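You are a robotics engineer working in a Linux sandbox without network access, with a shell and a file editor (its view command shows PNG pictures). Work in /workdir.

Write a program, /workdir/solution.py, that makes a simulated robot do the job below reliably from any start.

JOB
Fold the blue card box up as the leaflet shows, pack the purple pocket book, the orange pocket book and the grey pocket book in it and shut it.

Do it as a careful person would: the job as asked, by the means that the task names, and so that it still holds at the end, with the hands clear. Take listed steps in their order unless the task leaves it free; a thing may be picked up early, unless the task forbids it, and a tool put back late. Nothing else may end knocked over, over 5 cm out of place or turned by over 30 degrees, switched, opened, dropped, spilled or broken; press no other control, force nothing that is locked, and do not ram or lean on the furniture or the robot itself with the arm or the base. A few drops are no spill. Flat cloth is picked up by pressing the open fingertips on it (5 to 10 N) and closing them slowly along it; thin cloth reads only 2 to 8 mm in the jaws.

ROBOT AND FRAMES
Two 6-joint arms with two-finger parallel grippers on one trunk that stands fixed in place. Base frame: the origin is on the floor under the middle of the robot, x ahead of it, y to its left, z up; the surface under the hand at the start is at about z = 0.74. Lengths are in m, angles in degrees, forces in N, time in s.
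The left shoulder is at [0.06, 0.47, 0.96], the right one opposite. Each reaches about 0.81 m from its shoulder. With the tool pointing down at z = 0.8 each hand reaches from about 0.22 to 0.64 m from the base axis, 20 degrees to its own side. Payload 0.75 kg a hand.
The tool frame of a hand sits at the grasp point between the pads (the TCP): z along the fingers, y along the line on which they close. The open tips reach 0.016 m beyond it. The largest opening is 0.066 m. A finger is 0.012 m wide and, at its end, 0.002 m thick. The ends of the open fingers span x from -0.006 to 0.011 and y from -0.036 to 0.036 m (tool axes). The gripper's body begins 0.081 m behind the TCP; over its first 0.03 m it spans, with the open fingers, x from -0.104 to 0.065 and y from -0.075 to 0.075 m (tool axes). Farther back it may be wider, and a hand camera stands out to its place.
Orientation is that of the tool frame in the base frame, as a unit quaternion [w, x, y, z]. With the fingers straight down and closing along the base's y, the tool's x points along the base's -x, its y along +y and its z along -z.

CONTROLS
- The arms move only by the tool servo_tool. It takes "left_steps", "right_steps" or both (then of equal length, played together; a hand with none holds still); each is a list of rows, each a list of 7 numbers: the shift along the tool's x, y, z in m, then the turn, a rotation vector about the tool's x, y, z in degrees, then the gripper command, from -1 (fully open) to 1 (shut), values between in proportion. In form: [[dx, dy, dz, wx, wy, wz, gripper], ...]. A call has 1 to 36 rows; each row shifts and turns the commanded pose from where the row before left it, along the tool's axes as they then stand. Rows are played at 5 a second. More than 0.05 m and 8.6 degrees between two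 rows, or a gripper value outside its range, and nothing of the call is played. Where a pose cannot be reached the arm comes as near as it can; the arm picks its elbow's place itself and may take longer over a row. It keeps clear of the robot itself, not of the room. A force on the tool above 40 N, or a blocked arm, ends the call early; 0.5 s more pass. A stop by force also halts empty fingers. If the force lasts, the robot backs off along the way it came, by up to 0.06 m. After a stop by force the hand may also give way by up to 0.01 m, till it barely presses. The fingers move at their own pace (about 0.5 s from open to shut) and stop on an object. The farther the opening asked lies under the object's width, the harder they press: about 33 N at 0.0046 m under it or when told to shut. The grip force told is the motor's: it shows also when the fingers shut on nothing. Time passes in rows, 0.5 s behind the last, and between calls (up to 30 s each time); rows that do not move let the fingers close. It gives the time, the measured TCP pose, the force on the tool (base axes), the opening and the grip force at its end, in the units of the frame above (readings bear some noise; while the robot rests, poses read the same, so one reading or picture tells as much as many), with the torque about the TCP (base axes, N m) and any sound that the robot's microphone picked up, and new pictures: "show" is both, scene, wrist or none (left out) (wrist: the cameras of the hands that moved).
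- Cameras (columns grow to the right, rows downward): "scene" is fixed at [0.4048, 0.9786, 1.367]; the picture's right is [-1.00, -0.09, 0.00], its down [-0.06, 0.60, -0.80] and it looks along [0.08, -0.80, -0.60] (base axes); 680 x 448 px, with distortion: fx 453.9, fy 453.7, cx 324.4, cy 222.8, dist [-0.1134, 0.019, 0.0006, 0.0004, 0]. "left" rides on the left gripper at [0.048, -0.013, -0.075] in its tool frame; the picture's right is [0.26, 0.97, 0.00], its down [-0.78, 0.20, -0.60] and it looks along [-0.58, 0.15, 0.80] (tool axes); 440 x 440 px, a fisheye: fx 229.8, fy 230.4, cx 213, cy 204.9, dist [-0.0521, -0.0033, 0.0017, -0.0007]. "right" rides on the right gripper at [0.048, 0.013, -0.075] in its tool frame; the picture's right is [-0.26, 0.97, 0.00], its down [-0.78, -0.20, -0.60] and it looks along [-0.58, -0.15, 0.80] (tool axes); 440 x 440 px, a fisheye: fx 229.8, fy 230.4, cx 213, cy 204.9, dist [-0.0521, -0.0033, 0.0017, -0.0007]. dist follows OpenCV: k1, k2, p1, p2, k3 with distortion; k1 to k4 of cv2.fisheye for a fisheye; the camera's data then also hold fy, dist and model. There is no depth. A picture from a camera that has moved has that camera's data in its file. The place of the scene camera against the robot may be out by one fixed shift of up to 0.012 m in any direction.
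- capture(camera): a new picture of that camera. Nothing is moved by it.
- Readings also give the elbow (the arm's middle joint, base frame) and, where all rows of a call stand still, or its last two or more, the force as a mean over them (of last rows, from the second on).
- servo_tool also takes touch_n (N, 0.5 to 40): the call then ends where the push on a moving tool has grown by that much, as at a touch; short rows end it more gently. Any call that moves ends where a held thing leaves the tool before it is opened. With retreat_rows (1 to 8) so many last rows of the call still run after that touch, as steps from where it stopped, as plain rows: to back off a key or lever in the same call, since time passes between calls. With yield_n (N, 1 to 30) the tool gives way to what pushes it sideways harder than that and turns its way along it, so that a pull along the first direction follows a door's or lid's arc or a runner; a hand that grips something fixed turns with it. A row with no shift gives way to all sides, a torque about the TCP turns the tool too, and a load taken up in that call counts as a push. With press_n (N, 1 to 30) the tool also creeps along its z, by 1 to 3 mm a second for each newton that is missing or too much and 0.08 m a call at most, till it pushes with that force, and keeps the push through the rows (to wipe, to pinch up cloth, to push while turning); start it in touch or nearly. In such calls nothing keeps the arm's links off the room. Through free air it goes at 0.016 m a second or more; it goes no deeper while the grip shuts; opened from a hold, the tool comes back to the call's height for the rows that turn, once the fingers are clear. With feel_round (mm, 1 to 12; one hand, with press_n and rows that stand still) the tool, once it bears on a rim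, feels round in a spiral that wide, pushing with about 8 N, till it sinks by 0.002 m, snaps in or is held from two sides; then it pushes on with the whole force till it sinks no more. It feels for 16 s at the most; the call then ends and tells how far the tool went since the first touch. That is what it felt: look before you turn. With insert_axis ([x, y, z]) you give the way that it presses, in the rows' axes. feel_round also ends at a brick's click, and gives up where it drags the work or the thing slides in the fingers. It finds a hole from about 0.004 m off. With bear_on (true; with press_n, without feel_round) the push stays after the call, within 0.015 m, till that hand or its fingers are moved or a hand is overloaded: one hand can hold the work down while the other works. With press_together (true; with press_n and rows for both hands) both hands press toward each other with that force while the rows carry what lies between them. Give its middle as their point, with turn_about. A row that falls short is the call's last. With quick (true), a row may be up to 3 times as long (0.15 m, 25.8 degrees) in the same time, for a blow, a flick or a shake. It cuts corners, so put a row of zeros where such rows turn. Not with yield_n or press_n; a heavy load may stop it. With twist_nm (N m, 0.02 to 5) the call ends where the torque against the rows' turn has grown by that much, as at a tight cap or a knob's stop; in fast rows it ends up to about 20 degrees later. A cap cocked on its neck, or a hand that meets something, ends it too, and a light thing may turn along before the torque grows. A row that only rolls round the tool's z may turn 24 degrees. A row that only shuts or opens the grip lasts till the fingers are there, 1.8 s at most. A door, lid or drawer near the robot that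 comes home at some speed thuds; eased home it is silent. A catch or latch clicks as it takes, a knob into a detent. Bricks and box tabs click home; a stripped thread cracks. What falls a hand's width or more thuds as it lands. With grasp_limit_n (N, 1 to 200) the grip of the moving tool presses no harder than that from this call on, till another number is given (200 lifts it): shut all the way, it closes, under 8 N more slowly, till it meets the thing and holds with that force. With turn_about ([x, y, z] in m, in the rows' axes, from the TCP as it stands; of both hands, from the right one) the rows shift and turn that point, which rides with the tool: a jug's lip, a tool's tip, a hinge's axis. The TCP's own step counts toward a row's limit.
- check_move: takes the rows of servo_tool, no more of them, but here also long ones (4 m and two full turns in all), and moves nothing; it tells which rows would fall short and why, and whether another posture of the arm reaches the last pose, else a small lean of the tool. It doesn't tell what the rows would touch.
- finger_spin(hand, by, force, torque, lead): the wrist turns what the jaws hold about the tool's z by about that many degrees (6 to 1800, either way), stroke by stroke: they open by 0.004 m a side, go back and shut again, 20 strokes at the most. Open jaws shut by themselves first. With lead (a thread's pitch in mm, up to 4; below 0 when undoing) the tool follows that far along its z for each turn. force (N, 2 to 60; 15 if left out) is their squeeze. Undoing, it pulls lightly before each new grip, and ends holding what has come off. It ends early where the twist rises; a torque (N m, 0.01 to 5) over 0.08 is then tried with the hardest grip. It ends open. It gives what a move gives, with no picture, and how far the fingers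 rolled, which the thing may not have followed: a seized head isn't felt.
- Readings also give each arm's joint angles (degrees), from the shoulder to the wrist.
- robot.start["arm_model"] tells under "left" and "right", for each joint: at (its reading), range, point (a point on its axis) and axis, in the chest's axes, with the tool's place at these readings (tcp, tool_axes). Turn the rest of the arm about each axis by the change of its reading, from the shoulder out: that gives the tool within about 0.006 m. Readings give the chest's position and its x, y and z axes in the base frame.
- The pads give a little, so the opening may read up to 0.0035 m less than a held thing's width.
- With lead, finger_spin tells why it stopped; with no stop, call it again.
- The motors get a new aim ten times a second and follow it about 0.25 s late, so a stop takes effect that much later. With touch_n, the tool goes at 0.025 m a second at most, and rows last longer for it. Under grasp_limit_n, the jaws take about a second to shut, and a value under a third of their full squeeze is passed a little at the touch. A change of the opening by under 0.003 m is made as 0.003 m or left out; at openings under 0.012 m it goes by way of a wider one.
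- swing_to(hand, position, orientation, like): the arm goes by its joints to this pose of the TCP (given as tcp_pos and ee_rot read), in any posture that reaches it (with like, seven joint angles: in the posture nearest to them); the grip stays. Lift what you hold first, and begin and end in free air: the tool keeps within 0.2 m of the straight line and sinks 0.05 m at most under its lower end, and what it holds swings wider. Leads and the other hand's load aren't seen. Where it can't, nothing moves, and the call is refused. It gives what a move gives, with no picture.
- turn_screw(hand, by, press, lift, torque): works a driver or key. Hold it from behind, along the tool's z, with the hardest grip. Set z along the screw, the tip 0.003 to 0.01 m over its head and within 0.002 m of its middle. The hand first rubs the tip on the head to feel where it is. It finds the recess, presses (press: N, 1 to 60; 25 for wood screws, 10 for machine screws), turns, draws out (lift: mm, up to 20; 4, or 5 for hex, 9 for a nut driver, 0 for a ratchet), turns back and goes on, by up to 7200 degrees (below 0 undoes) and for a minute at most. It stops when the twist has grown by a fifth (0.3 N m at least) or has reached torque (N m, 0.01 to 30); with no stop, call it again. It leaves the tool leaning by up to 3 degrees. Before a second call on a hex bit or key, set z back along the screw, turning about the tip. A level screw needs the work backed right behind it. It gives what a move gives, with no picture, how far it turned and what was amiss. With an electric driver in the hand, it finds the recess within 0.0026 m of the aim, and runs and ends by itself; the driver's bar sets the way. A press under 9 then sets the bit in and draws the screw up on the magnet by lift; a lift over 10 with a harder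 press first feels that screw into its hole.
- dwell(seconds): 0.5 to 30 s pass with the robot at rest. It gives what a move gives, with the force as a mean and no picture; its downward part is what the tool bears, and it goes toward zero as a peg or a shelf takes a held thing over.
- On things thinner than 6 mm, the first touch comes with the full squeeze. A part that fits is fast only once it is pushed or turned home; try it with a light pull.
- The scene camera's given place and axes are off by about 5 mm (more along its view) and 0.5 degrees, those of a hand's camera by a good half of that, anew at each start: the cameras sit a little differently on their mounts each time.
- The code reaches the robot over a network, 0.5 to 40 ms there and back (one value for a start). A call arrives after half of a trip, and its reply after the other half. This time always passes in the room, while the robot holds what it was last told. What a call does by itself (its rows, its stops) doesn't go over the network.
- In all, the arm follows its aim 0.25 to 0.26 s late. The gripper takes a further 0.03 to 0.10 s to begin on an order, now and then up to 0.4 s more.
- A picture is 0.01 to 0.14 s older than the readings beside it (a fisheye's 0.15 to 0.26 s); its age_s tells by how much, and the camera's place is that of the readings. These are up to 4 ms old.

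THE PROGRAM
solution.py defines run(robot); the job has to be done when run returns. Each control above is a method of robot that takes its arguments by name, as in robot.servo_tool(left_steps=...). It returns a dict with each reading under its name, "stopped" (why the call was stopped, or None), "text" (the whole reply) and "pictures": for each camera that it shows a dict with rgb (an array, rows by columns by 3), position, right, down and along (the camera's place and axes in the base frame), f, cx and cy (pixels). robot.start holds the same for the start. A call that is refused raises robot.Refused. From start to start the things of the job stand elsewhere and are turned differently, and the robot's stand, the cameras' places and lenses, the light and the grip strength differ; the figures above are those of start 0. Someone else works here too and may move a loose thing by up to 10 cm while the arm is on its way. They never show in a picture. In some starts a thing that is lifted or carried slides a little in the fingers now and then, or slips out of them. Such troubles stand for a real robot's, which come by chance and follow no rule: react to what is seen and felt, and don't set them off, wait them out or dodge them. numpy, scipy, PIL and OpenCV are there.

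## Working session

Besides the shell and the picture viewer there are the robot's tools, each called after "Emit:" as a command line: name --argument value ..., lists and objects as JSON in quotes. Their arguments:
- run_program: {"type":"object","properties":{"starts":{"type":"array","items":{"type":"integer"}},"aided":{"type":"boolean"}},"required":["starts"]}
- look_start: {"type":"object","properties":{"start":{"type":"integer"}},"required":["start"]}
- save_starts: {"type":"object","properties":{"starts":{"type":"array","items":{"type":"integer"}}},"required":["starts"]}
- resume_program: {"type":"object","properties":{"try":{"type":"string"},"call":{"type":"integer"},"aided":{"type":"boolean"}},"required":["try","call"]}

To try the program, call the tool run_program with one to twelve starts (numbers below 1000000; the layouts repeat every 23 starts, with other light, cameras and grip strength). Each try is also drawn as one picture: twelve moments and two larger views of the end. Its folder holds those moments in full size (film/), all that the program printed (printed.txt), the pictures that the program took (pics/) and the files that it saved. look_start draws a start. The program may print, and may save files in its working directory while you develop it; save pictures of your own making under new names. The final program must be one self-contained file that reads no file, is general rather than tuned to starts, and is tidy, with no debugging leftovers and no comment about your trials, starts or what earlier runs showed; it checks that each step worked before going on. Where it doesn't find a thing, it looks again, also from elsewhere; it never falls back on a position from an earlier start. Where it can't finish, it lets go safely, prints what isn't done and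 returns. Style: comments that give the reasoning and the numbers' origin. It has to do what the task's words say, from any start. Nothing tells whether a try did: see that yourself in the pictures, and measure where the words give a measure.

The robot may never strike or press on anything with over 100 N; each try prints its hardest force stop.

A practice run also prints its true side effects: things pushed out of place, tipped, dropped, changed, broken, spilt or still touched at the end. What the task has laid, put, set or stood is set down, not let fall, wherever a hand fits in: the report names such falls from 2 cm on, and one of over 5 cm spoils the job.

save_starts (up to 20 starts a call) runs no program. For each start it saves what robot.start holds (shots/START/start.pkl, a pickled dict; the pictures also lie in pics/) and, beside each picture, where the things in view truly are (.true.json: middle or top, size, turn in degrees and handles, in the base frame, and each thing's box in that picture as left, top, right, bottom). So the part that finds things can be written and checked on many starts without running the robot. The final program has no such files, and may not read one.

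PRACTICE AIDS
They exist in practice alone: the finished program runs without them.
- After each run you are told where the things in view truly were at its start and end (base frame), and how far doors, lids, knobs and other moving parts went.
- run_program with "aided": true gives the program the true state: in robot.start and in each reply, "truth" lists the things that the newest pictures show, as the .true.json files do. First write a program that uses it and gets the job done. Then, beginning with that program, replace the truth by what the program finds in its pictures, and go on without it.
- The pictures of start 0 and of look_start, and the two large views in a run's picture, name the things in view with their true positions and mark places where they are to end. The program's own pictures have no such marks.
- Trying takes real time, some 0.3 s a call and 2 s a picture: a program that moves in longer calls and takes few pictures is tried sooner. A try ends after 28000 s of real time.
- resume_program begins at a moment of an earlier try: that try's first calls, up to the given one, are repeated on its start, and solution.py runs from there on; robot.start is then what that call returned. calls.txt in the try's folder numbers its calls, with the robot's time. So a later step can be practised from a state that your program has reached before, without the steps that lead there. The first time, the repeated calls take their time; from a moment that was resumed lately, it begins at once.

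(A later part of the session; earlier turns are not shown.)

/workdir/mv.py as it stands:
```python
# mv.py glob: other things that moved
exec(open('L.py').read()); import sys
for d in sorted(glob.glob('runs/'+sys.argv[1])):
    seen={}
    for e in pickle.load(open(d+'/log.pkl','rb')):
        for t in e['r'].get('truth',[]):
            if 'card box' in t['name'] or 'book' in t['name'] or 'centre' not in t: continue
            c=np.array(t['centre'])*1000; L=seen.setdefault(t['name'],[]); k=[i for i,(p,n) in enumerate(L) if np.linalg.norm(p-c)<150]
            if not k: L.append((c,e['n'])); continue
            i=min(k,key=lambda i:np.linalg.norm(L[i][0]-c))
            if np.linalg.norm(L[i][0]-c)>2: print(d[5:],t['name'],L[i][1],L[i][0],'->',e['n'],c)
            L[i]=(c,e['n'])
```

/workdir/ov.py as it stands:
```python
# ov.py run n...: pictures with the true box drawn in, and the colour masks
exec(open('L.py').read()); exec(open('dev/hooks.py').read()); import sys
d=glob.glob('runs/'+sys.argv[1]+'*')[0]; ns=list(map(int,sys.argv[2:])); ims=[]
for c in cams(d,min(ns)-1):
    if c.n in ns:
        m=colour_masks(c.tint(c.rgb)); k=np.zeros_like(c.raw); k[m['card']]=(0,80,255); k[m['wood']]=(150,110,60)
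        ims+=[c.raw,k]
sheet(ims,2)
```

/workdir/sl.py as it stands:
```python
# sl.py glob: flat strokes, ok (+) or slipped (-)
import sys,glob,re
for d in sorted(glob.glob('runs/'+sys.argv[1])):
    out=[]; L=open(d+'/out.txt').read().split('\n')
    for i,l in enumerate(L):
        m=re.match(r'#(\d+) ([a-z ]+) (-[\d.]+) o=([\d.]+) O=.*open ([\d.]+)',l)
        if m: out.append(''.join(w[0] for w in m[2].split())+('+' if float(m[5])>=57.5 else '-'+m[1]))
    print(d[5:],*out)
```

Emit:
run_program --starts '[24,27,33,51,60,64]' --aided true

```text
start 24: the program ran to its end; ended at 1791 s after 1084 calls; force stops 1, the hardest at 40 N; side effects: none; picture: runs/091_start24/film.png
truly, at the start (base frame, m): blue card box middle [0.404, 0.332, 0.741], turned -99.0 degrees; purple pocket book middle [0.639, 0.091, 0.748], turned -102.0 degrees; blue card box inside top [0.406, 0.332, 0.743], turned -99.0 degrees; orange pocket book middle [0.553, -0.004, 0.748], turned 118.0 degrees; grey pocket book middle [0.328, -0.136, 0.748], turned 23.0 degrees; letter i block middle [0.315, -0.02, 0.752], turned -81.0 degrees; blue card box front wall middle [0.317, 0.346, 0.741], turned to -0.0 degrees (shut 90.0, open 0.0); blue card box wall top middle [0.29, 0.351, 0.741], turned to -0.0 degrees (shut 90.0, open 0.0); blue card box inner wall middle [0.263, 0.355, 0.741], turned to -0.0 degrees (shut 90.0, open 0.0); blue card box back wall middle [0.491, 0.318, 0.741], turned to -0.0 degrees (shut 90.0, open 0.0); blue card box left side middle [0.425, 0.461, 0.741], turned to 0.0 degrees (shut 90.0, open 0.0); blue card box right side middle [0.383, 0.203, 0.741], turned to 0.0 degrees (shut 90.0, open 0.0); blue card box left front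 ear middle [0.336, 0.475, 0.741], turned to -0.0 degrees (shut 90.0, open 0.0); blue card box right front ear middle [0.295, 0.218, 0.741], turned to -0.0 degrees (shut 90.0, open 0.0); blue card box left back ear middle [0.511, 0.447, 0.741], turned to 0.0 degrees (shut 90.0, open 0.0); blue card box right back ear middle [0.47, 0.19, 0.741], turned to 0.0 degrees (shut 90.0, open 0.0)
truly, at the end (base frame, m): blue card box inside top [0.346, 0.219, 0.743], turned -78.0 degrees; blue card box left side middle [0.322, 0.323, 0.766], turned to 90.2 degrees (shut 90.0, open 0.0); blue card box left lid wing middle [0.328, 0.318, 0.768], turned to 94.9 degrees (shut 90.0, open 0.0); blue card box lid middle [0.351, 0.22, 0.786], turned to 95.6 degrees (shut 90.0, open 0.0); blue card box wall top middle [0.285, 0.206, 0.789], turned to 94.9 degrees (shut 90.0, open 0.0); blue card box inner wall middle [0.288, 0.207, 0.765], turned to 84.9 degrees (shut 90.0, open 0.0); blue card box front wall middle [0.281, 0.205, 0.766], turned to 89.5 degrees (shut 90.0, open 0.0); blue card box lid flap middle [0.292, 0.208, 0.763], turned to 83.2 degrees (shut 90.0, open 0.0); blue card box back wall middle [0.408, 0.233, 0.766], turned to 87.6 degrees (shut 90.0, open 0.0)
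truly, parts that move: blue card box front wall turns from 90 (shut) to 0 (open) degrees: -0 at the start, -0.1 to 90.5 on the way, 89.5 at the end; blue card box wall top turns from 90 (shut) to 0 (open) degrees: -0 at the start, -0 to 138.6 on the way, 94.9 at the end; blue card box inner wall turns from 90 (shut) to 0 (open) degrees: -0 at the start, -1 to 109.7 on the way, 84.9 at the end; blue card box back wall turns from 90 (shut) to 0 (open) degrees: -0 at the start, -0.6 to 90.5 on the way, 87.6 at the end; blue card box left side turns from 90 (shut) to 0 (open) degrees: 0 at the start, 0 to 157.7 on the way, 90.2 at the end; blue card box right side turns from 90 (shut) to 0 (open) degrees: 0 at the start, 0 to 158.3 on the way, 91 at the end; blue card box left front ear turns from 90 (shut) to 0 (open) degrees: -0 at the start, -68.4 to 149.8 on the way, 89.6 at the end; blue card box right front ear turns from 90 (shut) to 0 (open) degrees: -0 at the start, -70.1 to 151.2 on the way, 89.6 at the end

start 27: the program ran to its end; ended at 1695 s after 995 calls; force stops 0; side effects: none; picture: runs/091_start27/film.png
truly, at the start (base frame, m): blue card box middle [0.367, 0.157, 0.741], turned -74.0 degrees; purple pocket book middle [0.413, -0.101, 0.748], turned 72.0 degrees; blue card box inside top [0.369, 0.157, 0.743], turned -74.0 degrees; orange pocket book middle [0.335, -0.221, 0.748], turned 152.0 degrees; grey pocket book middle [0.337, -0.456, 0.748], turned 105.0 degrees; letter i block middle [0.245, -0.217, 0.752], turned -88.0 degrees; blue card box front wall middle [0.283, 0.132, 0.741], turned to -0.0 degrees (shut 90.0, open 0.0); blue card box wall top middle [0.256, 0.124, 0.741], turned to -0.0 degrees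 (shut 90.0, open 0.0); blue card box right side middle [0.404, 0.031, 0.741], turned to 0.0 degrees (shut 90.0, open 0.0); blue card box right front ear middle [0.318, 0.006, 0.741], turned to -0.0 degrees (shut 90.0, open 0.0); blue card box inner wall middle [0.231, 0.117, 0.741], turned to -0.0 degrees (shut 90.0, open 0.0); letter r block middle [0.466, -0.393, 0.752], turned -95.0 degrees; blue card box back wall middle [0.452, 0.182, 0.741], turned to -0.0 degrees (shut 90.0, open 0.0); blue card box right back ear middle [0.488, 0.056, 0.741], turned to 0.0 degrees (shut 90.0, open 0.0); blue card box left side middle [0.33, 0.282, 0.741], turned to 0.0 degrees (shut 90.0, open 0.0); blue card box left front ear middle [0.244, 0.257, 0.741], turned to -0.0 degrees (shut 90.0, open 0.0)
truly, at the end (base frame, m): blue card box middle [0.341, 0.199, 0.741], turned -75.0 degrees; blue card box inside top [0.342, 0.2, 0.743], turned -75.0 degrees; blue card box left lid wing middle [0.319, 0.299, 0.771], turned to 90.1 degrees (shut 90.0, open 0.0); blue card box left side middle [0.314, 0.302, 0.766], turned to 90.5 degrees (shut 90.0, open 0.0); letter r block middle [0.466, -0.393, 0.752], turned -95.0 degrees; blue card box lid middle [0.348, 0.201, 0.789], turned to 93.4 degrees (shut 90.0, open 0.0); iron type frame middle [0.509, -0.549, 0.75], turned -97.0 degrees; blue card box wall top middle [0.282, 0.184, 0.789], turned to 94.6 degrees (shut 90.0, open 0.0); letter i block middle [0.245, -0.217, 0.752], turned -88.0 degrees; star block middle [0.536, -0.401, 0.752], turned -94.0 degrees; blue card box lid flap middle [0.29, 0.186, 0.768], turned to 86.0 degrees (shut 90.0, open 0.0); blue card box inner wall middle [0.285, 0.185, 0.765], turned to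 84.7 degrees (shut 90.0, open 0.0); blue card box front wall middle [0.279, 0.183, 0.766], turned to 89.4 degrees (shut 90.0, open 0.0); letter i block middle [0.605, -0.409, 0.752], turned -95.0 degrees
truly, parts that move: blue card box front wall turns from 90 (shut) to 0 (open) degrees: -0 at the start, -0.1 to 90.2 on the way, 89.4 at the end; blue card box wall top turns from 90 (shut) to 0 (open) degrees: -0 at the start, -0 to 140.4 on the way, 94.6 at the end; blue card box right side turns from 90 (shut) to 0 (open) degrees: 0 at the start, 0 to 154.8 on the way, 89.8 at the end; blue card box right front ear turns from 90 (shut) to 0 (open) degrees: -0 at the start, -57.7 to 151.4 on the way, 89.6 at the end; blue card box inner wall turns from 90 (shut) to 0 (open) degrees: -0 at the start, -1.1 to 109.9 on the way, 84.7 at the end; blue card box back wall turns from 90 (shut) to 0 (open) degrees: -0 at the start, -0.8 to 90.5 on the way, 87.4 at the end; blue card box right back ear turns from 90 (shut) to 0 (open) degrees: 0 at the start, -57.6 to 151.5 on the way, 89.4 at the end; blue card box left side turns from 90 (shut) to 0 (open) degrees: 0 at the start, -0.1 to 156.9 on the way, 90.5 at the end

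start 33: the program ran to its end; ended at 1647 s after 964 calls; force stops 0; side effects: none; picture: runs/091_start33/film.png
truly, at the start (base frame, m): blue card box middle [0.531, 0.305, 0.741], turned 73.0 degrees; purple pocket book middle [0.433, -0.047, 0.748], turned 16.0 degrees; blue card box inside top [0.529, 0.306, 0.743], turned 73.0 degrees; orange pocket book middle [0.427, -0.205, 0.748], turned 86.0 degrees; grey pocket book middle [0.473, 0.087, 0.748], turned 65.0 degrees; blue card box back wall middle [0.446, 0.331, 0.741], turned to -0.0 degrees (shut 90.0, open 0.0); letter i block middle [0.305, -0.087, 0.752], turned -81.0 degrees; blue card box lid middle [0.367, 0.356, 0.741], turned to -0.0 degrees (shut 90.0, open 0.0); blue card box left back ear middle [0.408, 0.207, 0.741], turned to 0.0 degrees (shut 90.0, open 0.0); blue card box left lid wing middle [0.329, 0.242, 0.741], turned to 0.0 degrees (shut 90.0, open 0.0); blue card box right back ear middle [0.485, 0.456, 0.741], turned to 0.0 degrees (shut 90.0, open 0.0); blue card box left side middle [0.492, 0.181, 0.741], turned to 0.0 degrees (shut 90.0, open 0.0); blue card box lid flap middle [0.292, 0.379, 0.741], turned to 0.0 degrees (shut 90.0, open 0.0); blue card box right lid wing middle [0.4, 0.471, 0.741], turned to 0.0 degrees (shut 90.0, open 0.0); blue card box right side middle [0.569, 0.43, 0.741], turned to 0.0 degrees (shut 90.0, open 0.0); blue card box front wall middle [0.615, 0.279, 0.741], turned to -0.0 degrees (shut 90.0, open 0.0)
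truly, at the end (base frame, m): blue card box inside top [0.348, 0.19, 0.743], turned -74.0 degrees; blue card box left lid wing middle [0.323, 0.289, 0.77], turned to 90.8 degrees (shut 90.0, open 0.0); blue card box left side middle [0.317, 0.292, 0.766], turned to 90.3 degrees (shut 90.0, open 0.0); blue card box lid middle [0.353, 0.192, 0.788], turned to 94.3 degrees (shut 90.0, open 0.0); blue card box wall top middle [0.287, 0.173, 0.789], turned to 93.9 degrees (shut 90.0, open 0.0); blue card box back wall middle [0.409, 0.208, 0.766], turned to 87.5 degrees (shut 90.0, open 0.0); blue card box lid flap middle [0.295, 0.175, 0.766], turned to 85.2 degrees (shut 90.0, open 0.0); blue card box inner wall middle [0.291, 0.174, 0.765], turned to 85.3 degrees (shut 90.0, open 0.0); blue card box front wall middle [0.284, 0.172, 0.766], turned to 89.4 degrees (shut 90.0, open 0.0); iron type frame middle [0.604, -0.388, 0.75], turned -90.0 degrees; letter r block middle [0.545, -0.238, 0.752], turned -89.0 degrees
truly, parts that move: blue card box back wall turns from 90 (shut) to 0 (open) degrees: -0 at the start, -0.7 to 90.5 on the way, 87.5 at the end; blue card box lid turns from 90 (shut) to 0 (open) degrees: -0 at the start, -0.1 to 94.3 on the way, 94.3 at the end; blue card box left back ear turns from 90 (shut) to 0 (open) degrees: 0 at the start, -72.4 to 153.2 on the way, 89.4 at the end; blue card box left lid wing turns from 90 (shut) to 0 (open) degrees: 0 at the start, 0 to 158.6 on the way, 90.8 at the end; blue card box right back ear turns from 90 (shut) to 0 (open) degrees: 0 at the start, -69.2 to 152.5 on the way, 89.4 at the end; blue card box left side turns from 90 (shut) to 0 (open) degrees: 0 at the start, 0 to 159.1 on the way, 90.3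 at the end; blue card box lid flap turns from 90 (shut) to 0 (open) degrees: 0 at the start, 0 to 106.9 on the way, 85.2 at the end; blue card box right lid wing turns from 90 (shut) to 0 (open) degrees: 0 at the start, 0 to 157.7 on the way, 90.2 at the end

start 51: the program ran to its end; ended at 2254 s after 1352 calls; force stops 1, the hardest at 55 N; side effects: none; picture: runs/091_start51/film.png
truly, at the start (base frame, m): blue card box middle [0.381, 0.414, 0.741], turned -109.0 degrees; purple pocket book middle [0.481, 0.163, 0.748], turned -104.0 degrees; blue card box inside top [0.383, 0.413, 0.743], turned -109.0 degrees; orange pocket book middle [0.403, 0.043, 0.748], turned 153.0 degrees; grey pocket book middle [0.42, -0.129, 0.748], turned 119.0 degrees; letter i block middle [0.304, -0.028, 0.752], turned -76.0 degrees; blue card box front wall middle [0.297, 0.442, 0.741], turned to -0.0 degrees (shut 90.0, open 0.0); blue card box wall top middle [0.272, 0.451, 0.741], turned to -0.0 degrees (shut 90.0, open 0.0); blue card box inner wall middle [0.246, 0.46, 0.741], turned to -0.0 degrees (shut 90.0, open 0.0); blue card box back wall middle [0.464, 0.385, 0.741], turned to -0.0 degrees (shut 90.0, open 0.0); blue card box left side middle [0.423, 0.537, 0.741], turned to 0.0 degrees (shut 90.0, open 0.0); blue card box left front ear middle [0.338, 0.566, 0.741], turned to -0.0 degrees (shut 90.0, open 0.0); blue card box right side middle [0.338, 0.29, 0.741], turned to 0.0 degrees (shut 90.0, open 0.0); letter r block middle [0.556, -0.157, 0.752], turned -84.0 degrees; blue card box right front ear middle [0.253, 0.319, 0.741], turned to -0.0 degrees (shut 90.0, open 0.0); blue card box left back ear middle [0.506, 0.508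, 0.741], turned to 0.0 degrees (shut 90.0, open 0.0)
truly, at the end (base frame, m): blue card box inside top [0.345, 0.219, 0.743], turned -78.0 degrees; blue card box left lid wing middle [0.327, 0.321, 0.771], turned to 88.1 degrees (shut 90.0, open 0.0); blue card box left side middle [0.322, 0.323, 0.766], turned to 90.3 degrees (shut 90.0, open 0.0); blue card box lid middle [0.35, 0.221, 0.789], turned to 92.9 degrees (shut 90.0, open 0.0); blue card box wall top middle [0.283, 0.207, 0.789], turned to 94.9 degrees (shut 90.0, open 0.0); blue card box lid flap middle [0.291, 0.209, 0.769], turned to 86.7 degrees (shut 90.0, open 0.0); blue card box inner wall middle [0.287, 0.208, 0.765], turned to 84.2 degrees (shut 90.0, open 0.0); blue card box front wall middle [0.28, 0.206, 0.766], turned to 89.4 degrees (shut 90.0, open 0.0); blue card box back wall middle [0.407, 0.232, 0.766], turned to 87.4 degrees (shut 90.0, open 0.0)
truly, parts that move: blue card box front wall turns from 90 (shut) to 0 (open) degrees: -0 at the start, -0.1 to 90.5 on the way, 89.4 at the end; blue card box wall top turns from 90 (shut) to 0 (open) degrees: -0 at the start, -0 to 141.6 on the way, 94.9 at the end; blue card box inner wall turns from 90 (shut) to 0 (open) degrees: -0 at the start, -1.1 to 109.9 on the way, 84.2 at the end; blue card box back wall turns from 90 (shut) to 0 (open) degrees: -0 at the start, -0.6 to 90.5 on the way, 87.4 at the end; blue card box left side turns from 90 (shut) to 0 (open) degrees: 0 at the start, 0 to 156.8 on the way, 90.3 at the end; blue card box left front ear turns from 90 (shut) to 0 (open) degrees: -0 at the start, -64.8 to 152.8 on the way, 89.6 at the end; blue card box right side turns from 90 (shut) to 0 (open) degrees: 0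 at the start, 0 to 158.3 on the way, 91.3 at the end; blue card box right front ear turns from 90 (shut) to 0 (open) degrees: -0 at the start, -70.6 to 150.4 on the way, 89.6 at the end

start 60: the program ran to its end; ended at 1856 s after 1107 calls; force stops 1, the hardest at 40 N; side effects: none; picture: runs/091_start60/film.png
truly, at the start (base frame, m): blue card box middle [0.425, 0.301, 0.741], turned 73.0 degrees; purple pocket book middle [0.338, 0.038, 0.748], turned 99.0 degrees; blue card box inside top [0.424, 0.301, 0.743], turned 73.0 degrees; orange pocket book middle [0.564, -0.091, 0.748], turned -144.0 degrees; grey pocket book middle [0.414, -0.266, 0.748], turned 4.0 degrees; letter i block middle [0.303, -0.101, 0.752], turned -78.0 degrees; blue card box back wall middle [0.341, 0.326, 0.741], turned to -0.0 degrees (shut 90.0, open 0.0); blue card box left side middle [0.388, 0.176, 0.741], turned to 0.0 degrees (shut 90.0, open 0.0); blue card box left back ear middle [0.304, 0.201, 0.741], turned to 0.0 degrees (shut 90.0, open 0.0); blue card box front wall middle [0.51, 0.276, 0.741], turned to -0.0 degrees (shut 90.0, open 0.0); blue card box lid middle [0.261, 0.35, 0.741], turned to -0.0 degrees (shut 90.0, open 0.0); blue card box wall top middle [0.536, 0.268, 0.741], turned to -0.0 degrees (shut 90.0, open 0.0); blue card box left front ear middle [0.474, 0.15, 0.741], turned to -0.0 degrees (shut 90.0, open 0.0); blue card box left lid wing middle [0.224, 0.236, 0.741], turned to 0.0 degrees (shut 90.0, open 0.0); blue card box right side middle [0.462, 0.426, 0.741], turned to 0.0 degrees (shut 90.0, open 0.0); blue card box right back ear middle [0.378, 0.451, 0.741], turned to 0.0 degrees (shut 90.0, open 0.0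)
truly, at the end (base frame, m): blue card box inside top [0.334, 0.206, 0.743], turned -73.0 degrees; blue card box left lid wing middle [0.307, 0.304, 0.769], turned to 91.5 degrees (shut 90.0, open 0.0); blue card box left side middle [0.301, 0.308, 0.766], turned to 89.8 degrees (shut 90.0, open 0.0); blue card box lid middle [0.339, 0.208, 0.787], turned to 95.1 degrees (shut 90.0, open 0.0); blue card box wall top middle [0.274, 0.188, 0.789], turned to 94.5 degrees (shut 90.0, open 0.0); blue card box back wall middle [0.394, 0.225, 0.766], turned to 87.5 degrees (shut 90.0, open 0.0); blue card box lid flap middle [0.282, 0.19, 0.764], turned to 84.6 degrees (shut 90.0, open 0.0); blue card box inner wall middle [0.277, 0.189, 0.765], turned to 84.6 degrees (shut 90.0, open 0.0); blue card box front wall middle [0.27, 0.187, 0.766], turned to 89.4 degrees (shut 90.0, open 0.0); iron type frame middle [0.62, -0.382, 0.75], turned -87.0 degrees
truly, parts that move: blue card box back wall turns from 90 (shut) to 0 (open) degrees: -0 at the start, -0.8 to 90.5 on the way, 87.5 at the end; blue card box left side turns from 90 (shut) to 0 (open) degrees: 0 at the start, 0 to 155 on the way, 89.8 at the end; blue card box left back ear turns from 90 (shut) to 0 (open) degrees: 0 at the start, -58.3 to 152.9 on the way, 89.4 at the end; blue card box front wall turns from 90 (shut) to 0 (open) degrees: -0 at the start, -0.1 to 91.3 on the way, 89.4 at the end; blue card box lid turns from 90 (shut) to 0 (open) degrees: -0 at the start, -0 to 95.1 on the way, 95.1 at the end; blue card box wall top turns from 90 (shut) to 0 (open) degrees: -0 at the start, -0 to 141.7 on the way, 94.5 at the end; blue card box left front ear turns from 90 (shut) to 0 (open) degrees: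 -0 at the start, -58.3 to 151.5 on the way, 89.6 at the end; blue card box left lid wing turns from 90 (shut) to 0 (open) degrees: 0 at the start, -0.1 to 159.1 on the way, 91.5 at the end

start 64: the program ran to its end; ended at 1827 s after 1063 calls; force stops 0; side effects: none; picture: runs/091_start64/film.png
truly, at the start (base frame, m): blue card box middle [0.409, 0.296, 0.741], turned -115.0 degrees; purple pocket book middle [0.482, 0.013, 0.748], turned 72.0 degrees; blue card box inside top [0.41, 0.295, 0.743], turned -115.0 degrees; orange pocket book middle [0.461, -0.087, 0.748], turned -134.0 degrees; grey pocket book middle [0.306, -0.133, 0.748], turned -102.0 degrees; blue card box left side middle [0.464, 0.414, 0.741], turned to 0.0 degrees (shut 90.0, open 0.0); blue card box left front ear middle [0.383, 0.452, 0.741], turned to -0.0 degrees (shut 90.0, open 0.0); blue card box front wall middle [0.329, 0.333, 0.741], turned to -0.0 degrees (shut 90.0, open 0.0); blue card box wall top middle [0.304, 0.345, 0.741], turned to -0.0 degrees (shut 90.0, open 0.0); letter i block middle [0.272, -0.043, 0.752], turned -84.0 degrees; blue card box inner wall middle [0.28, 0.356, 0.741], turned to -0.0 degrees (shut 90.0, open 0.0); blue card box left back ear middle [0.544, 0.376, 0.741], turned to 0.0 degrees (shut 90.0, open 0.0); blue card box back wall middle [0.489, 0.258, 0.741], turned to -0.0 degrees (shut 90.0, open 0.0); blue card box right side middle [0.353, 0.177, 0.741], turned to 0.0 degrees (shut 90.0, open 0.0); blue card box right front ear middle [0.272, 0.216, 0.741], turned to -0.0 degrees (shut 90.0, open 0.0); blue card box left lid wing middle [0.617, 0.33, 0.741], turned to 0.0 degrees (shut 90.0, open 0.0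)
truly, at the end (base frame, m): blue card box inside top [0.339, 0.238, 0.743], turned -79.0 degrees; blue card box left side middle [0.316, 0.341, 0.766], turned to 90.7 degrees (shut 90.0, open 0.0); blue card box left lid wing middle [0.322, 0.337, 0.769], turned to 93.8 degrees (shut 90.0, open 0.0); blue card box wall top middle [0.277, 0.225, 0.789], turned to 94.9 degrees (shut 90.0, open 0.0); blue card box lid middle [0.344, 0.239, 0.786], turned to 95.4 degrees (shut 90.0, open 0.0); blue card box inner wall middle [0.281, 0.226, 0.765], turned to 84.3 degrees (shut 90.0, open 0.0); blue card box front wall middle [0.274, 0.225, 0.766], turned to 89.4 degrees (shut 90.0, open 0.0); blue card box lid flap middle [0.285, 0.227, 0.764], turned to 84.2 degrees (shut 90.0, open 0.0); blue card box back wall middle [0.401, 0.25, 0.766], turned to 87.6 degrees (shut 90.0, open 0.0); iron type frame middle [0.555, -0.359, 0.75], turned -93.0 degrees; blue card box right side middle [0.358, 0.133, 0.766], turned to 90.0 degrees (shut 90.0, open 0.0); letter r block middle [0.503, -0.206, 0.752], turned -92.0 degrees
truly, parts that move: blue card box left side turns from 90 (shut) to 0 (open) degrees: 0 at the start, 0 to 158.8 on the way, 90.7 at the end; blue card box left front ear turns from 90 (shut) to 0 (open) degrees: -0 at the start, -71.9 to 150.4 on the way, 89.6 at the end; blue card box front wall turns from 90 (shut) to 0 (open) degrees: -0 at the start, -0.5 to 89.9 on the way, 89.4 at the end; blue card box wall top turns from 90 (shut) to 0 (open) degrees: -0 at the start, -0 to 140.2 on the way, 94.9 at the end; blue card box inner wall turns from 90 (shut) to 0 (open) degrees: -0 at the start, -1.1 to 109.4 on the way, 84.3 at the end; blue card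 box left back ear turns from 90 (shut) to 0 (open) degrees: 0 at the start, -71.9 to 151.3 on the way, 89.5 at the end; blue card box back wall turns from 90 (shut) to 0 (open) degrees: -0 at the start, -0.6 to 90.5 on the way, 87.6 at the end; blue card box right side turns from 90 (shut) to 0 (open) degrees: 0 at the start, 0 to 158.2 on the way, 90 at the end
```

```bash
cd /workdir && cat st.py; python3 st.py 091; grep -H -E "arm was|arm fell|not in the jaws|rode up|caught|stuck|missed|Failed|Error" runs/091_*/out.txt | cut -c1-260; python3 mv.py '091*'; python3 sl.py '091*' | tail -12 | cut -c1-200
```

```text
import sys,glob,re
# st.py first_run: one line a run
for d in sorted(glob.glob('/workdir/runs/*')):
    if int(d.split('/')[-1][:3])<int(sys.argv[1]): continue
    try: L=open(d+'/out.txt').read().split('\n')
    except OSError: print(d[14:],'no log'); continue
    cp=[l.split()[2]+l.split()[0] for l in L if 'checkpoint' in l]
    print(d[14:],*cp,'| stops',sum('arm was' in l or 'fell short' in l or 'missed' in l for l in L),'|',*[l[:150] for l in L if re.match(r'\S*(Error|Failed|Stopped|Refused)',l)])
091_start24 found#55 left#136 right#257 sides#257 ears#367 front#473 rolled#555 locked#567 packed#751 flap#1011 shut#1083 | stops 1 |
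091_start27 found#55 left#149 right#219 sides#219 ears#290 front#413 rolled#485 front#485 rolled#559 locked#570 packed#755 flap#928 shut#994 | stops 0 |
091_start33 found#54 right#142 left#261 sides#261 ears#352 front#511 rolled#566 locked#602 packed#747 flap#893 shut#963 | stops 0 |
091_start51 found#57 right#204 left#331 sides#331 ears#437 front#633 rolled#821 locked#860 packed#1013 flap#1280 shut#1351 | stops 1 |
091_start60 found#54 right#119 left#193 sides#193 ears#290 front#436 rolled#526 locked#538 packed#765 flap#1038 shut#1106 | stops 2 |
091_start64 found#54 left#156 right#252 sides#252 ears#349 front#518 rolled#597 locked#612 packed#764 flap#990 shut#1062 | stops 0 |
runs/091_start24/out.txt:#712 the left arm was stopped in row 2 (left hand): the force on the tool passed its limit at 40 N (the readings are from after the stop); the commanded pose is now the measured one
runs/091_start27/out.txt:#664 the book is not in the jaws
runs/091_start33/out.txt:#150 the book is not in the jaws
runs/091_start51/out.txt:#286 the left arm was stopped in row 7 (left hand): the force on the tool passed its limit at 55 N (the readings are from after the stop); the commanded pose is now the measured one
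runs/091_start51/out.txt:#703 the book is not in the jaws
runs/091_start51/out.txt:#755 the book is not in the jaws
runs/091_start60/out.txt:#611 the book is not in the jaws
runs/091_start60/out.txt:#651 the left arm was stopped in row 1 (left hand): the held thing left the tool; the commanded pose is now the measured one
runs/091_start60/out.txt:#728 the left arm was stopped in row 2 (left hand): the force on the tool passed its limit at 40 N (the readings are from after the stop); the commanded pose is now the measured one
091_start51 box leaflet 52 [823. 317. 873.] -> 726 [831. 316. 873.]
091_start24 ls+ rs-154 rs+ wt+ fw+ llw+ rlw-842 rlw-863 rlw+ lf-936 lf-956 lf+
091_start27 ls-67 ls-85 ls+ rs+ wt+ fw+ llw+ rlw+ lf+
091_start33 rs+ ls+ wt+ fw+ llw+ rlw+ lf+
091_start51 rs-70 rs-93 rs-111 rs+ ls-234 ls-254 ls-273 wt+ wt-474 wt+ fw-570 fw-589 llw-1047 llw+ rlw+ lf+ lf-1215 lf-1240
091_start60 rs+ ls-130 ls+ wt+ wt+ fw+ llw-792 llw-811 llw-832 llw-850 llw-868 llw+ rlw+ lf+
091_start64 ls-68 ls+ rs+ wt+ fw+ llw+ rlw+ lf-932 lf-951
```

View /workdir/runs/091_start51/film.png

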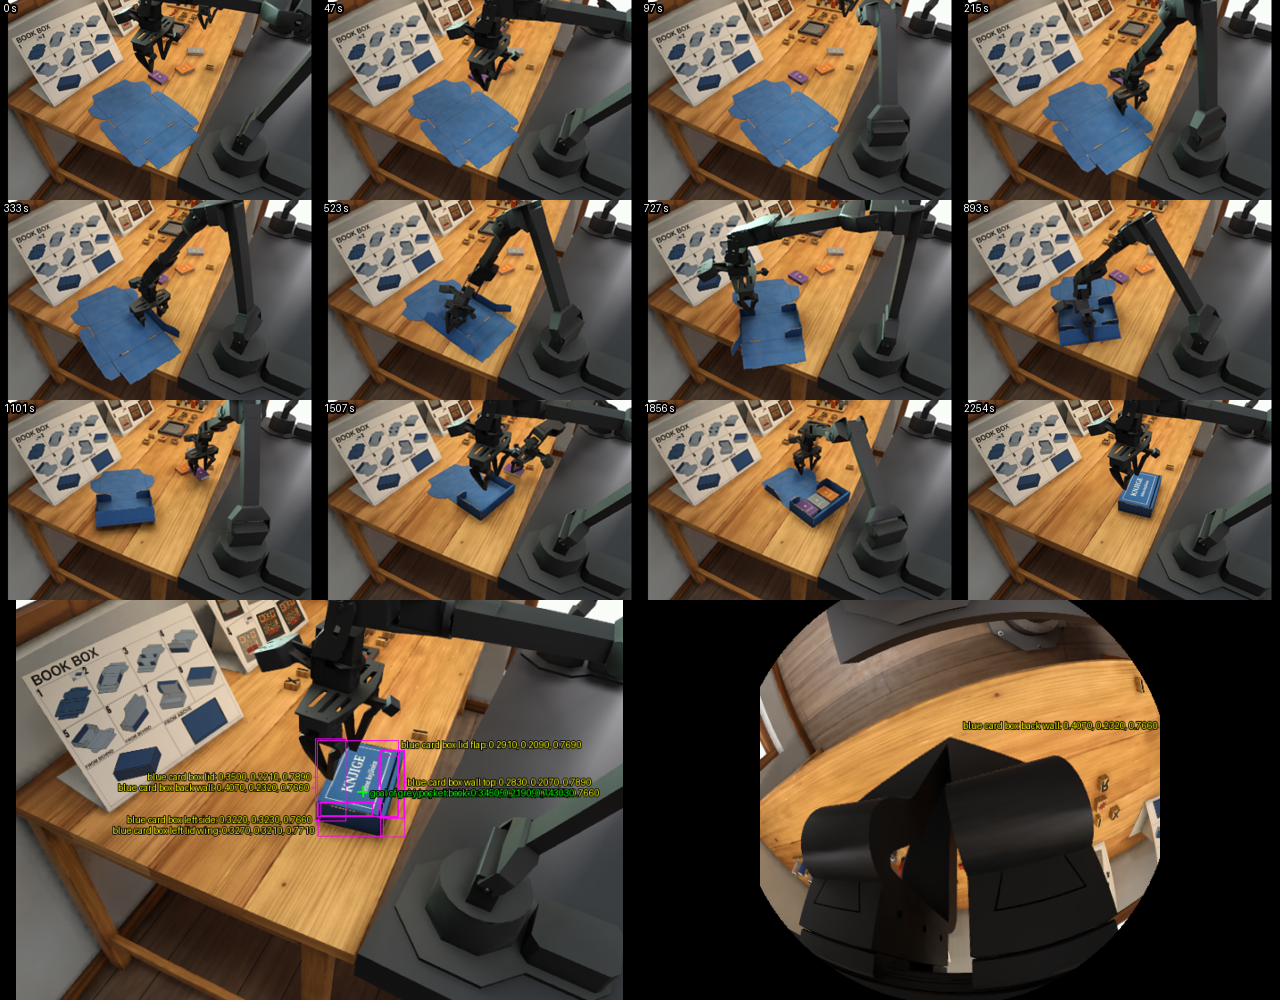

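```bash
cd /workdir && cat o.py | head -20; awk -F'[# ]' '$2>=268 && $2<=292' runs/091_start51/out.txt | cut -c1-240; echo; awk -F'[# ]' '$2>=690 && $2<=722' runs/091_start24/out.txt | cut -c1-200; echo;  awk -F'[# ]' '$2>=595 && $2<=745' runs/091_start60/out.txt | cut -c1-150
```

```text
import sys,glob,re
# o.py [run glob|-] [from call] [regex]: compact log, only angles that changed
a=sys.argv[1:]+['']*3
d=sorted(glob.glob('/workdir/runs/*'))[-1] if a[0] in('','-') else glob.glob('/workdir/runs/'+a[0])[0]
last={};n=0;on=False;lb=''
for l in open(d+'/out.txt'):
    def f(m):
        k,v=m.group(1),float(m.group(2))
        if abs(last.get(k,0)-v)<1: return ''
        last[k]=v; return '%s=%.0f '%(k,v)
    if l[0]=='#': on=int(l.split()[0][1:])>=int(a[1] or 0)
    if not on or not re.search(a[2],l) or re.match(r'\s+[~^]+$|.*checkpoint',l): continue
    if l[0]==' ' and 'File' not in l: continue
    l=re.sub(r'\b([A-Z]{2,3})=(-?[\d.]+) ',f,l.rstrip())
    l=re.sub(r'\s+',' ',l).replace('[ ','[').replace(' ]',']').replace('tilt 0','').replace('. ',' ').replace('.]',']').replace('File "solution.py", ','')
    l=re.sub(r', 0\.74[12]','',l).replace('[0.','[.').replace(', 0.',' .').replace('| box ','|').replace('tips ','').replace('open ','o')
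    if '|' in l:
        h,b=l.rsplit('|',1); l=h+('' if b==lb else '|'+b); lb=b
    print(l[:200]); n+=1
    if n>70: print('...'); break
#269 met -3.4 tips [-17.5  -1.5   1.9] [48.3 -0.5 -3.4] open 66.0 0.1 F [ 8. -7. -6.] LS=17.4 RS=93.6 RBE=-38.7 | box [0.409, 0.432, 0.742] -103 tilt 0
#273 left side -2.9 o=62.7 O=60.6 tips [-15.5   3.2   1.2] [36.3  3.9 20.8] open 55.4 0.1 F [ 7. -2. 23.] LS=50 RS=93.6 RBE=-38.7 | box [0.406, 0.428, 0.741] -102 tilt 0
#278 see 0.99 155 err [2.7 1.4] 0.3 ls-4 rs+2 rbe+7 LS=22.8 RS=93.5 RBE=-38.7 | box [0.407, 0.428, 0.742] -102 tilt 0
#285 left side top 45 d=15 O=49.4 tips [-7.9  3.   2.3] [20.4  3.5 29.7] open 39.4 5.6 F [ 7.  3. 18.] LS=71.1 RS=93.4 RBE=-38.7 | box [0.405, 0.419, 0.741] -101 tilt 0
#286 the left arm was stopped in row 7 (left hand): the force on the tool passed its limit at 55 N (the readings are from after the stop); the commanded pose is now the measured one
#292 see 0.98 156 err [2.1 0.6] 0.3 ls-2 rs+2 rbe+7 LS=36.2 RS=93.4 RBE=-38.7 FW=0.7 | box [0.403, 0.407, 0.742] -101 tilt 0

#699 grey 0.86 [381.  46.] err [-1. -1.] 1
#702 carry left gap 53.1 h 40 4 tilt [0. 0.]
#712 the left arm was stopped in row 2 (left hand): the force on the tool passed its limit at 40 N (the readings are from after the stop); the commanded pose is now the measured one
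#717 grey 0.71 [398. 253.] err [-1. -0.] 0

#603 orange 1.00 [381.  47.] err [5. 3.] 0
#608 orange 0.95 [384.  47.] err [8. 3.] 1
#611 carry left gap 0.0 h 40 4 tilt [0. 0.]
#611 the book is not in the jaws
#616 orange 0.16 [401.  50.] err [-50.   6.] -82
#618 orange 0.36 [460.  46.] err [9. 2.] -1
#636 orange [(0.59, 459, 47), (0.48, 468, 79), (0.43, 463, 78), (0.42, 438, 48)]
#640 orange 0.61 [459.  46.] err [8. 2.] 2
#642 orange 0.45 [459.  46.] err [8. 2.] -1
#649 carry left gap 53.3 h 40 4 tilt [0. 0.]
#651 the left arm was stopped in row 1 (left hand): the held thing left the tool; the commanded pose is now the measured one
#656 orange 0.51 [460.  47.] err [8. 3.] 2
#663 carry left gap 53.3 h 40 4 tilt [0. 0.]
#676 orange 0.84 [375. 193.] err [7. 2.] 0
#679 see 0.96 188 err [-2.6  7.2] 0.6 wt-3 iw+4 LS=89.9 RS=89.4 LFE=89.6 RFE=89.6 LBE=88.6 RBE=87.1 FW=89.4 WT=92.6 IW=86.5 | box [0.368, 0.246, 0.741
#691 grey 0.87 [ 421. -265.] err [7. 1.] -1
#699 carry right gap 53.3 h 40 1 tilt [ 0. -5.]
#712 grey 0.86 [380.  42.] err [6. 2.] 0
#717 grey 0.88 [382.  42.] err [8. 2.] 1
#722 carry left gap 53.3 h 40 4 tilt [0. 0.]
#728 the left arm was stopped in row 2 (left hand): the force on the tool passed its limit at 40 N (the readings are from after the stop); the command
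#733 grey 0.73 [383. 248.] err [7. 3.] -1
#738 carry left gap 53.3 h 40 2 tilt [0. 0.]
```

```bash
cd /workdir && cat tr.py; python3 tr.py 091_start51 'left side' 279-290 | cut -c1-220; python3 tr.py 091_start24 - 707-714 | cut -c1-220; python3 tr.py 091_start60 - 722-730 | cut -c1-220; cat bk.py
```

```text
# tr.py run name from to: fingertips in the true crease frame
exec(open('L.py').read()); exec(open('dev/hooks.py').read()); import sys
d=glob.glob('runs/'+sys.argv[1])[0]; LOG=pickle.load(open(d+'/log.pkl','rb')); link=R(); link.reply={}
rng=[tuple(map(int,a.split('-'))) for a in sys.argv[3:]]
for e in LOG:
    link.reply={**link.reply,**e['r']}
    if any(a<=e['n']<=b for a,b in rng):
        arm=Arm.__new__(Arm); arm.__dict__.update(e['arms']['left']['all']); arm.link=link
        B=true_box(link,Box(np.eye(4))); C=B.place@(B.crease(sys.argv[2]) if sys.argv[2]!='-' else np.eye(4)); T=inverse(C)@arm.pose(); o=arm.gap()
        t=sorted([apply(T,TIP+(0,s*o/2,0)) for s in (-1,1)],key=lambda p:p[0] if sys.argv[2]!='-' else p[1])
        print(e['n'],np.round(t[0],1),np.round(t[1],1),'o%.1f'%o,link.reply['left_grasp_force'],np.round(C[:3,:3].T@link.reply['left_contact_force']),np.round(C[:3,:3].T@link.reply['left_torque'],2),B.angles.get(sys.argv[2]) or [round(B.angles[k]) for k in ('front wall','wall top','inner wall')],tru(link)['box']['centre'][2])
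279 [-19.9  -1.7   6.1] [45.9 -1.4  6.1] o65.8 0.0 [1. 0. 3.] [0.16 0.01 0.01] 22.8 0.742
280 [-17.6  -1.4   5.5] [48.2 -1.1  5.5] o65.8 0.1 [-2.  4.  2.] [ 0.05 -0.03 -0.02] 22.8 0.742
281 [-16.5  -0.5   1. ] [49.3 -0.4  1.1] o65.8 0.5 [-2.  6.  4.] [0.03 0.12 0.02] 22.8 0.742
282 [-16.3  -0.6   0.8] [49.5 -0.9  1. ] o65.8 0.1 [-1.  3. 11.] [0.09 0.41 0.  ] 22.8 0.741
283 [-0.4 -0.1  0.8] [41.  -0.1  0.8] o41.4 4.6 [ 2. -3.  4.] [-0.06  0.05 -0.06] 25.2 0.741
284 [-0.4  0.1  0.6] [41.   0.   0.7] o41.4 4.6 [ 2. -2. 12.] [-0.02  0.31  0.  ] 25.2 0.741
285 [-1.2  0.2  2.3] [27.1  0.2 29.7] o39.4 5.6 [ 7.  3. 18.] [-0.06  0.21  0.03] 71.1 0.741
286 [-1.3 -1.1  1.7] [29.6 -0.6 33.3] o44.2 13.4 [-1.  7. 16.] [-0.02  0.12 -0.25] 62.8 0.741
287 [-1.5 -1.   2. ] [36.6 -0.2 41.3] o54.8 0.2 [-1.  1. 11.] [0.2  0.01 0.04] 36.3 0.741
288 [-23.6  -3.   26.1] [15.8 -2.  66. ] o56.1 0.1 [-0.  1. -5.] [-0.1   0.06 -0.12] 36.2 0.742
289 [-24.5  -3.4  80.4] [ 15.1  -2.5 120.1] o56.1 0.0 [ 0.  1. -4.] [-0.07  0.07 -0.14] 36.2 0.742
290 [  9.7  -5.7 193.2] [ 75.6  -3.4 193.9] o66.0 0.1 [ 1. -1. -4.] [-0.14 -0.12 -0.02] 36.2 0.742
707 [-26.2   8.4  17.6] [26.9  8.8 17.7] o53.1 18.5 [ 2.  7. -4.] [-0.16  0.02  0.02] [89, 92, 87] 0.741
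708 [26.9  7.7 18. ] [-26.2   7.7  17.8] o53.1 18.6 [ 2.  6. -5.] [ 0.1   0.03 -0.01] [89, 92, 87] 0.741
709 [-25.7   4.   17.4] [27.4  4.  17.2] o53.1 18.8 [ 1.  4. -5.] [ 0.15 -0.08  0.04] [89, 92, 87] 0.741
710 [27.1  4.4 17.2] [-26.    4.5  17.3] o53.1 19.2 [ 1.  4. -4.] [-0.12  0.11  0.01] [89, 92, 87] 0.741
711 [26.5  4.4  7. ] [-26.6   4.4   7.2] o53.1 18.8 [-1. -2.  4.] [-0.11 -0.01  0.01] [89, 92, 87] 0.741
712 [28.3  4.6  7.2] [-29.9   4.7   7.5] o58.2 0.1 [-1. -2.  0.] [ 0.05 -0.04  0.01] [89, 92, 87] 0.741
713 [32.6  4.5  7.6] [-33.2   4.7   7.6] o65.8 0.1 [-0. -0.  3.] [-0.02  0.1  -0.02] [89, 92, 87] 0.741
714 [33.5  7.2 49.4] [-32.4   7.4  49.4] o65.9 0.1 [-0.  0. -5.] [ 0.17 -0.06  0.02] [89, 92, 87] 0.741
722 [199.1  11.3   2.6] [190.7  63.9   2.2] o53.3 17.1 [-5. -4.  2.] [ 0.28 -0.08 -0.01] [89, 93, 86] 0.741
723 [201.4  12.6  41.2] [193.1  65.2  41.2] o53.3 17.9 [ 0.  1. -5.] [ 0.07 -0.03 -0.01] [89, 93, 86] 0.741
724 [132.8 127.8  39.7] [186.1 128.7  39.8] o53.3 17.9 [ -8. -10.   1.] [ 0.02 -0.13  0.01] [89, 93, 86] 0.741
725 [-28.3  18.2  41.8] [25. 19. 42.] o53.3 17.7 [-2. -5.  0.] [ 0.08 -0.12  0.03] [89, 93, 86] 0.741
726 [-30.4  15.9  17.3] [22.9 16.8 17.3] o53.3 17.7 [0. 1. 2.] [-0.13  0.07  0.04] [89, 93, 86] 0.741
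727 [-30.5  14.2   7.8] [22.8 14.9  7.8] o53.3 18.1 [-1.  0.  2.] [-0.09  0.04  0.05] [89, 93, 86] 0.741
728 [-32.2  14.4   7.5] [25.9 14.9  7.5] o58.1 0.1 [-1. -1.  0.] [-0.02 -0.02  0.01] [89, 93, 86] 0.741
729 [-36.3  14.6   7.8] [29.6 15.3  7.8] o65.9 0.1 [ 0. -0.  0.] [ 0.03  0.   -0.04] [89, 93, 86] 0.741
730 [-33.8  19.4  48.5] [32.3 20.  48.8] o66.1 0.0 [ 1.  1. -4.] [ 0.05 -0.08  0.  ] [89, 93, 86] 0.741
exec(open('L.py').read()); import sys
d=glob.glob('runs/'+sys.argv[1])[0]; LOG=pickle.load(open(d+'/log.pkl','rb')); last={}; 
for e in LOG:
    link=R(); link.reply=e['r']; t=tru(link)
    if e['n']<int(sys.argv[2]) or 'box' not in t: continue
    B=on_table(*np.array(t['box']['centre'][:2])*1000,t['box']['yaw'])
    for c in PACKING_ORDER:
        b=t.get(c+' pocket book')
        if b:
            p=apply(inverse(B),np.array(b['centre'])*1000)
            if abs(p[0])<110 and abs(p[1])<70 and p[2]<40 and np.abs(p-last.get(c,99)).max()>2.5: last[c]=p; print(e['n'],c[0],p.round(),(b['yaw']-t['box']['yaw']+90)%180-90,end='; ')
print()
```

```bash
cd /workdir && for d in runs/08[0-9]_* runs/09*; do grep -B1 -h "passed its limit" $d/out.txt 2>/dev/null | grep -v '^--' | sed -E 's/tips.*//; s/the (left|right) arm was stopped in row ([0-9]+).*limit at ([0-9]+) N.*/STOP \1 \3/' | cut -c1-50 | tr '\n' ' ' | sed "s|^|${d#runs/} |; s|$|\n|"; done; grep slide runs/091_start51/out.txt; cat src/50_survey.py | sed -n '/^class Table/,$p'; cat ov.py vw.py tm.py | cut -c1-200 | grep '^#'
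```

```text
080_start0 #532 wrap  #533 STOP left 45 
080_start11 #641 see 0.99 145 err [-1.2 -0.9] 0.4 wt-3 iw+4 lw #649 STOP left 43 #707 see 0.99 151 err [-1.3 -1.9] 0.4 wt-3 lw-2 RS #709 STOP left 40 #1010 free  #1011 STOP left 48 
085_start11 #561 wrap  #562 STOP left 49 
085_start19 #110 left side top 35 d=46 O=36.2  #111 STOP left 40 #977 tuck 164 -3.0  #978 STOP left 49 
086_start0 #377 see 0.99 185 err [3.2 2. ] -0.1 rfe+2 LS=91.9 #379 STOP left 51 #450 see 0.99 193 err [2.8 2.1] -0.2 rfe+2 rbe+2 f #457 STOP left 40 
086_start11 #1156 slide [359.7  109.56] -89 #1162 STOP left 50 #1168 slide [345.8  103.21] -89 #1173 STOP left 60 #1179 slide [346.99  96.31] -88 #1185 STOP left 49 #1191 slide [349.99  88.33] -88 #1196 STOP left 47 #1203 slide [357.03  76.27] -88 #1208 STOP left 48 #1215 slide [357.05  68.98] -88 #1222 STOP left 46 #1228 slide [345.7   72.44] -88 #1232 STOP left 52 #1239 slide [350.99  72.92] -88 #1243 STOP left 48 #1249 slide [357.87  54.32] -96 #1252 STOP left 52 
086_start19 #540 see 0.99 208 err [-0.7 -8. ] -0.4 lfe+2 LS=91 #542 STOP left 56 
090_start27 #751 see 0.99 193 err [-0.1 -0.3] 0.0 rs+2 lfe+2 r #762 STOP right 54 #779 slide [431.98 137.44] -111 #804 STOP right 50 #821 slide [434.54 138.41] -112 #846 STOP right 50 
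091_start24 #702 carry left gap 53.1 h 40 4 tilt [0. 0.] #712 STOP left 40 
091_start51 #285 left side top 45 d=15 O=49.4  #286 STOP left 55 
091_start60 #722 carry left gap 53.3 h 40 4 tilt [0. 0.] #728 STOP left 40 
#204 slide [412.61 468.95] -106
#353 slide [418.81 411.16] -117
#384 slide [435.98 461.28] -139
#678 slide [393.07 214.95] -104
#860 slide [388.82 262.83] -102
#1013 slide [329.27 276.37] -102
#1161 slide [317.85 259.27] -81
#1280 slide [352.23 217.15] -77
class Table:
    """A map of where the table is bare."""
    STEP, LOW, HIGH = 3.0, vec(100, -700), vec(900, 900)

    def __init__(self, cameras, blank, books):
        bare = seen = 0
        cells = np.stack(np.meshgrid(*(np.arange(a, b, self.STEP) for a, b in zip(self.LOW, self.HIGH))), -1)
        for camera in cameras:
            tint = camera.tint(camera.plan_view(on_table(0, 0, 0), self.LOW, self.HIGH, self.STEP))
            masks, eye = colour_masks(tint), camera.pose[:3, 3]
            steep = np.linalg.norm(cells - eye[:2], axis=-1) < 1.3 * (eye[2] - TABLE)
            # Dark planks look orange. Wooden things differ from the table only in being lighter or darker.
            shade = np.clip(tint[..., 2] * 80 + 128, 0, 255).astype(np.uint8)
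            odd = ~(masks["wood"] | masks["orange"]) | (cv2.absdiff(shade, cv2.medianBlur(shade, 21)) > 16)
            # Seams and knots in the wood are too thin to fill much of a 15 mm square.
            odd = cv2.blur(odd.astype(np.float32), (5, 5)) > 0.35
            valid = steep & (cv2.dilate(masks["none"].astype(np.uint8), np.ones((5, 5))) == 0)
            bare, seen = bare + (valid & ~odd), seen + valid
        _, things, sizes, _ = cv2.connectedComponentsWithStats((bare <= 0.5 * seen).astype(np.uint8))
        self.finish((things == 0) | (sizes[things, cv2.CC_STAT_AREA] < 30), blank, books)

    def finish(self, free, blank, books):
        self.free = free.astype(np.uint8)
        outline = apply(blank, np.c_[OUTLINE, np.zeros(len(OUTLINE))])
        lying = [outline] + [apply(book, BOOK_CORNERS) for book in books]
        for corners in lying:
            self.paint(self.free, corners, 1, 21)
        # The box may hang over the table's edges towards the robot and its left arm.
        self.air = np.zeros_like(self.free)
        self.paint(self.air, np.vstack([outline + (x, y, 0) for x in (0, -300) for y in (0, 300)]), 1, 21)
        self.paint(self.air, np.vstack([np.vstack(lying) + (x, y, 0) for x, y in ((0, 0), (-300, 0), (-300, -300))]), 1, 0)
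        _, parts = cv2.connectedComponents(cv2.erode(self.free, np.ones((21, 21))))
        column, row = ((blank[:2, 3] - self.LOW) / self.STEP).astype(int)
        top = parts == parts[row, column]
        self.air[cv2.morphologyEx(np.pad(top, 50).astype(np.uint8), cv2.MORPH_CLOSE, np.ones((45, 45)))[50:-50, 50:-50] > 0] = 0
        # A wooden floor can pass for the table, so that is trusted to bear a press no farther out than things lay on it.
        corners, cells = np.vstack(lying)[:, :2], np.argwhere(top)[:, ::-1] * self.STEP + self.LOW
        self.firm = hull(np.vstack([corners, cells[((cells > corners.min(0) + 15) & (cells < corners.max(0) - 15)).all(1)]]))

    def paint(self, image, points, value, margin):
        polygon = ((hull(points) - self.LOW) / self.STEP).astype(np.int32)
        cv2.fillConvexPoly(image, polygon, value)
        cv2.polylines(image, [polygon], True, value, int(2 * margin / self.STEP) + 1)

    def room(self, free, things=()):
        """A function that tells how far the nearest of some points is inside `free` and outside the things."""
        free = free.copy()
        for corners in things:
            self.paint(free, corners, 0, 0)
        distance = np.clip(cv2.distanceTransform(free, cv2.DIST_L2, 5) - cv2.distanceTransform(1 - free, cv2.DIST_L2, 5), -99, 99) * self.STEP
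        return lambda points: map_coordinates(distance, ((points[:, :2] - self.LOW) / self.STEP).T[::-1], order=0, mode="nearest").min()


# ov.py run n...: pictures with the true box drawn in, and the colour masks
# vw.py run n1 n2 ... : pictures with the true model drawn
```

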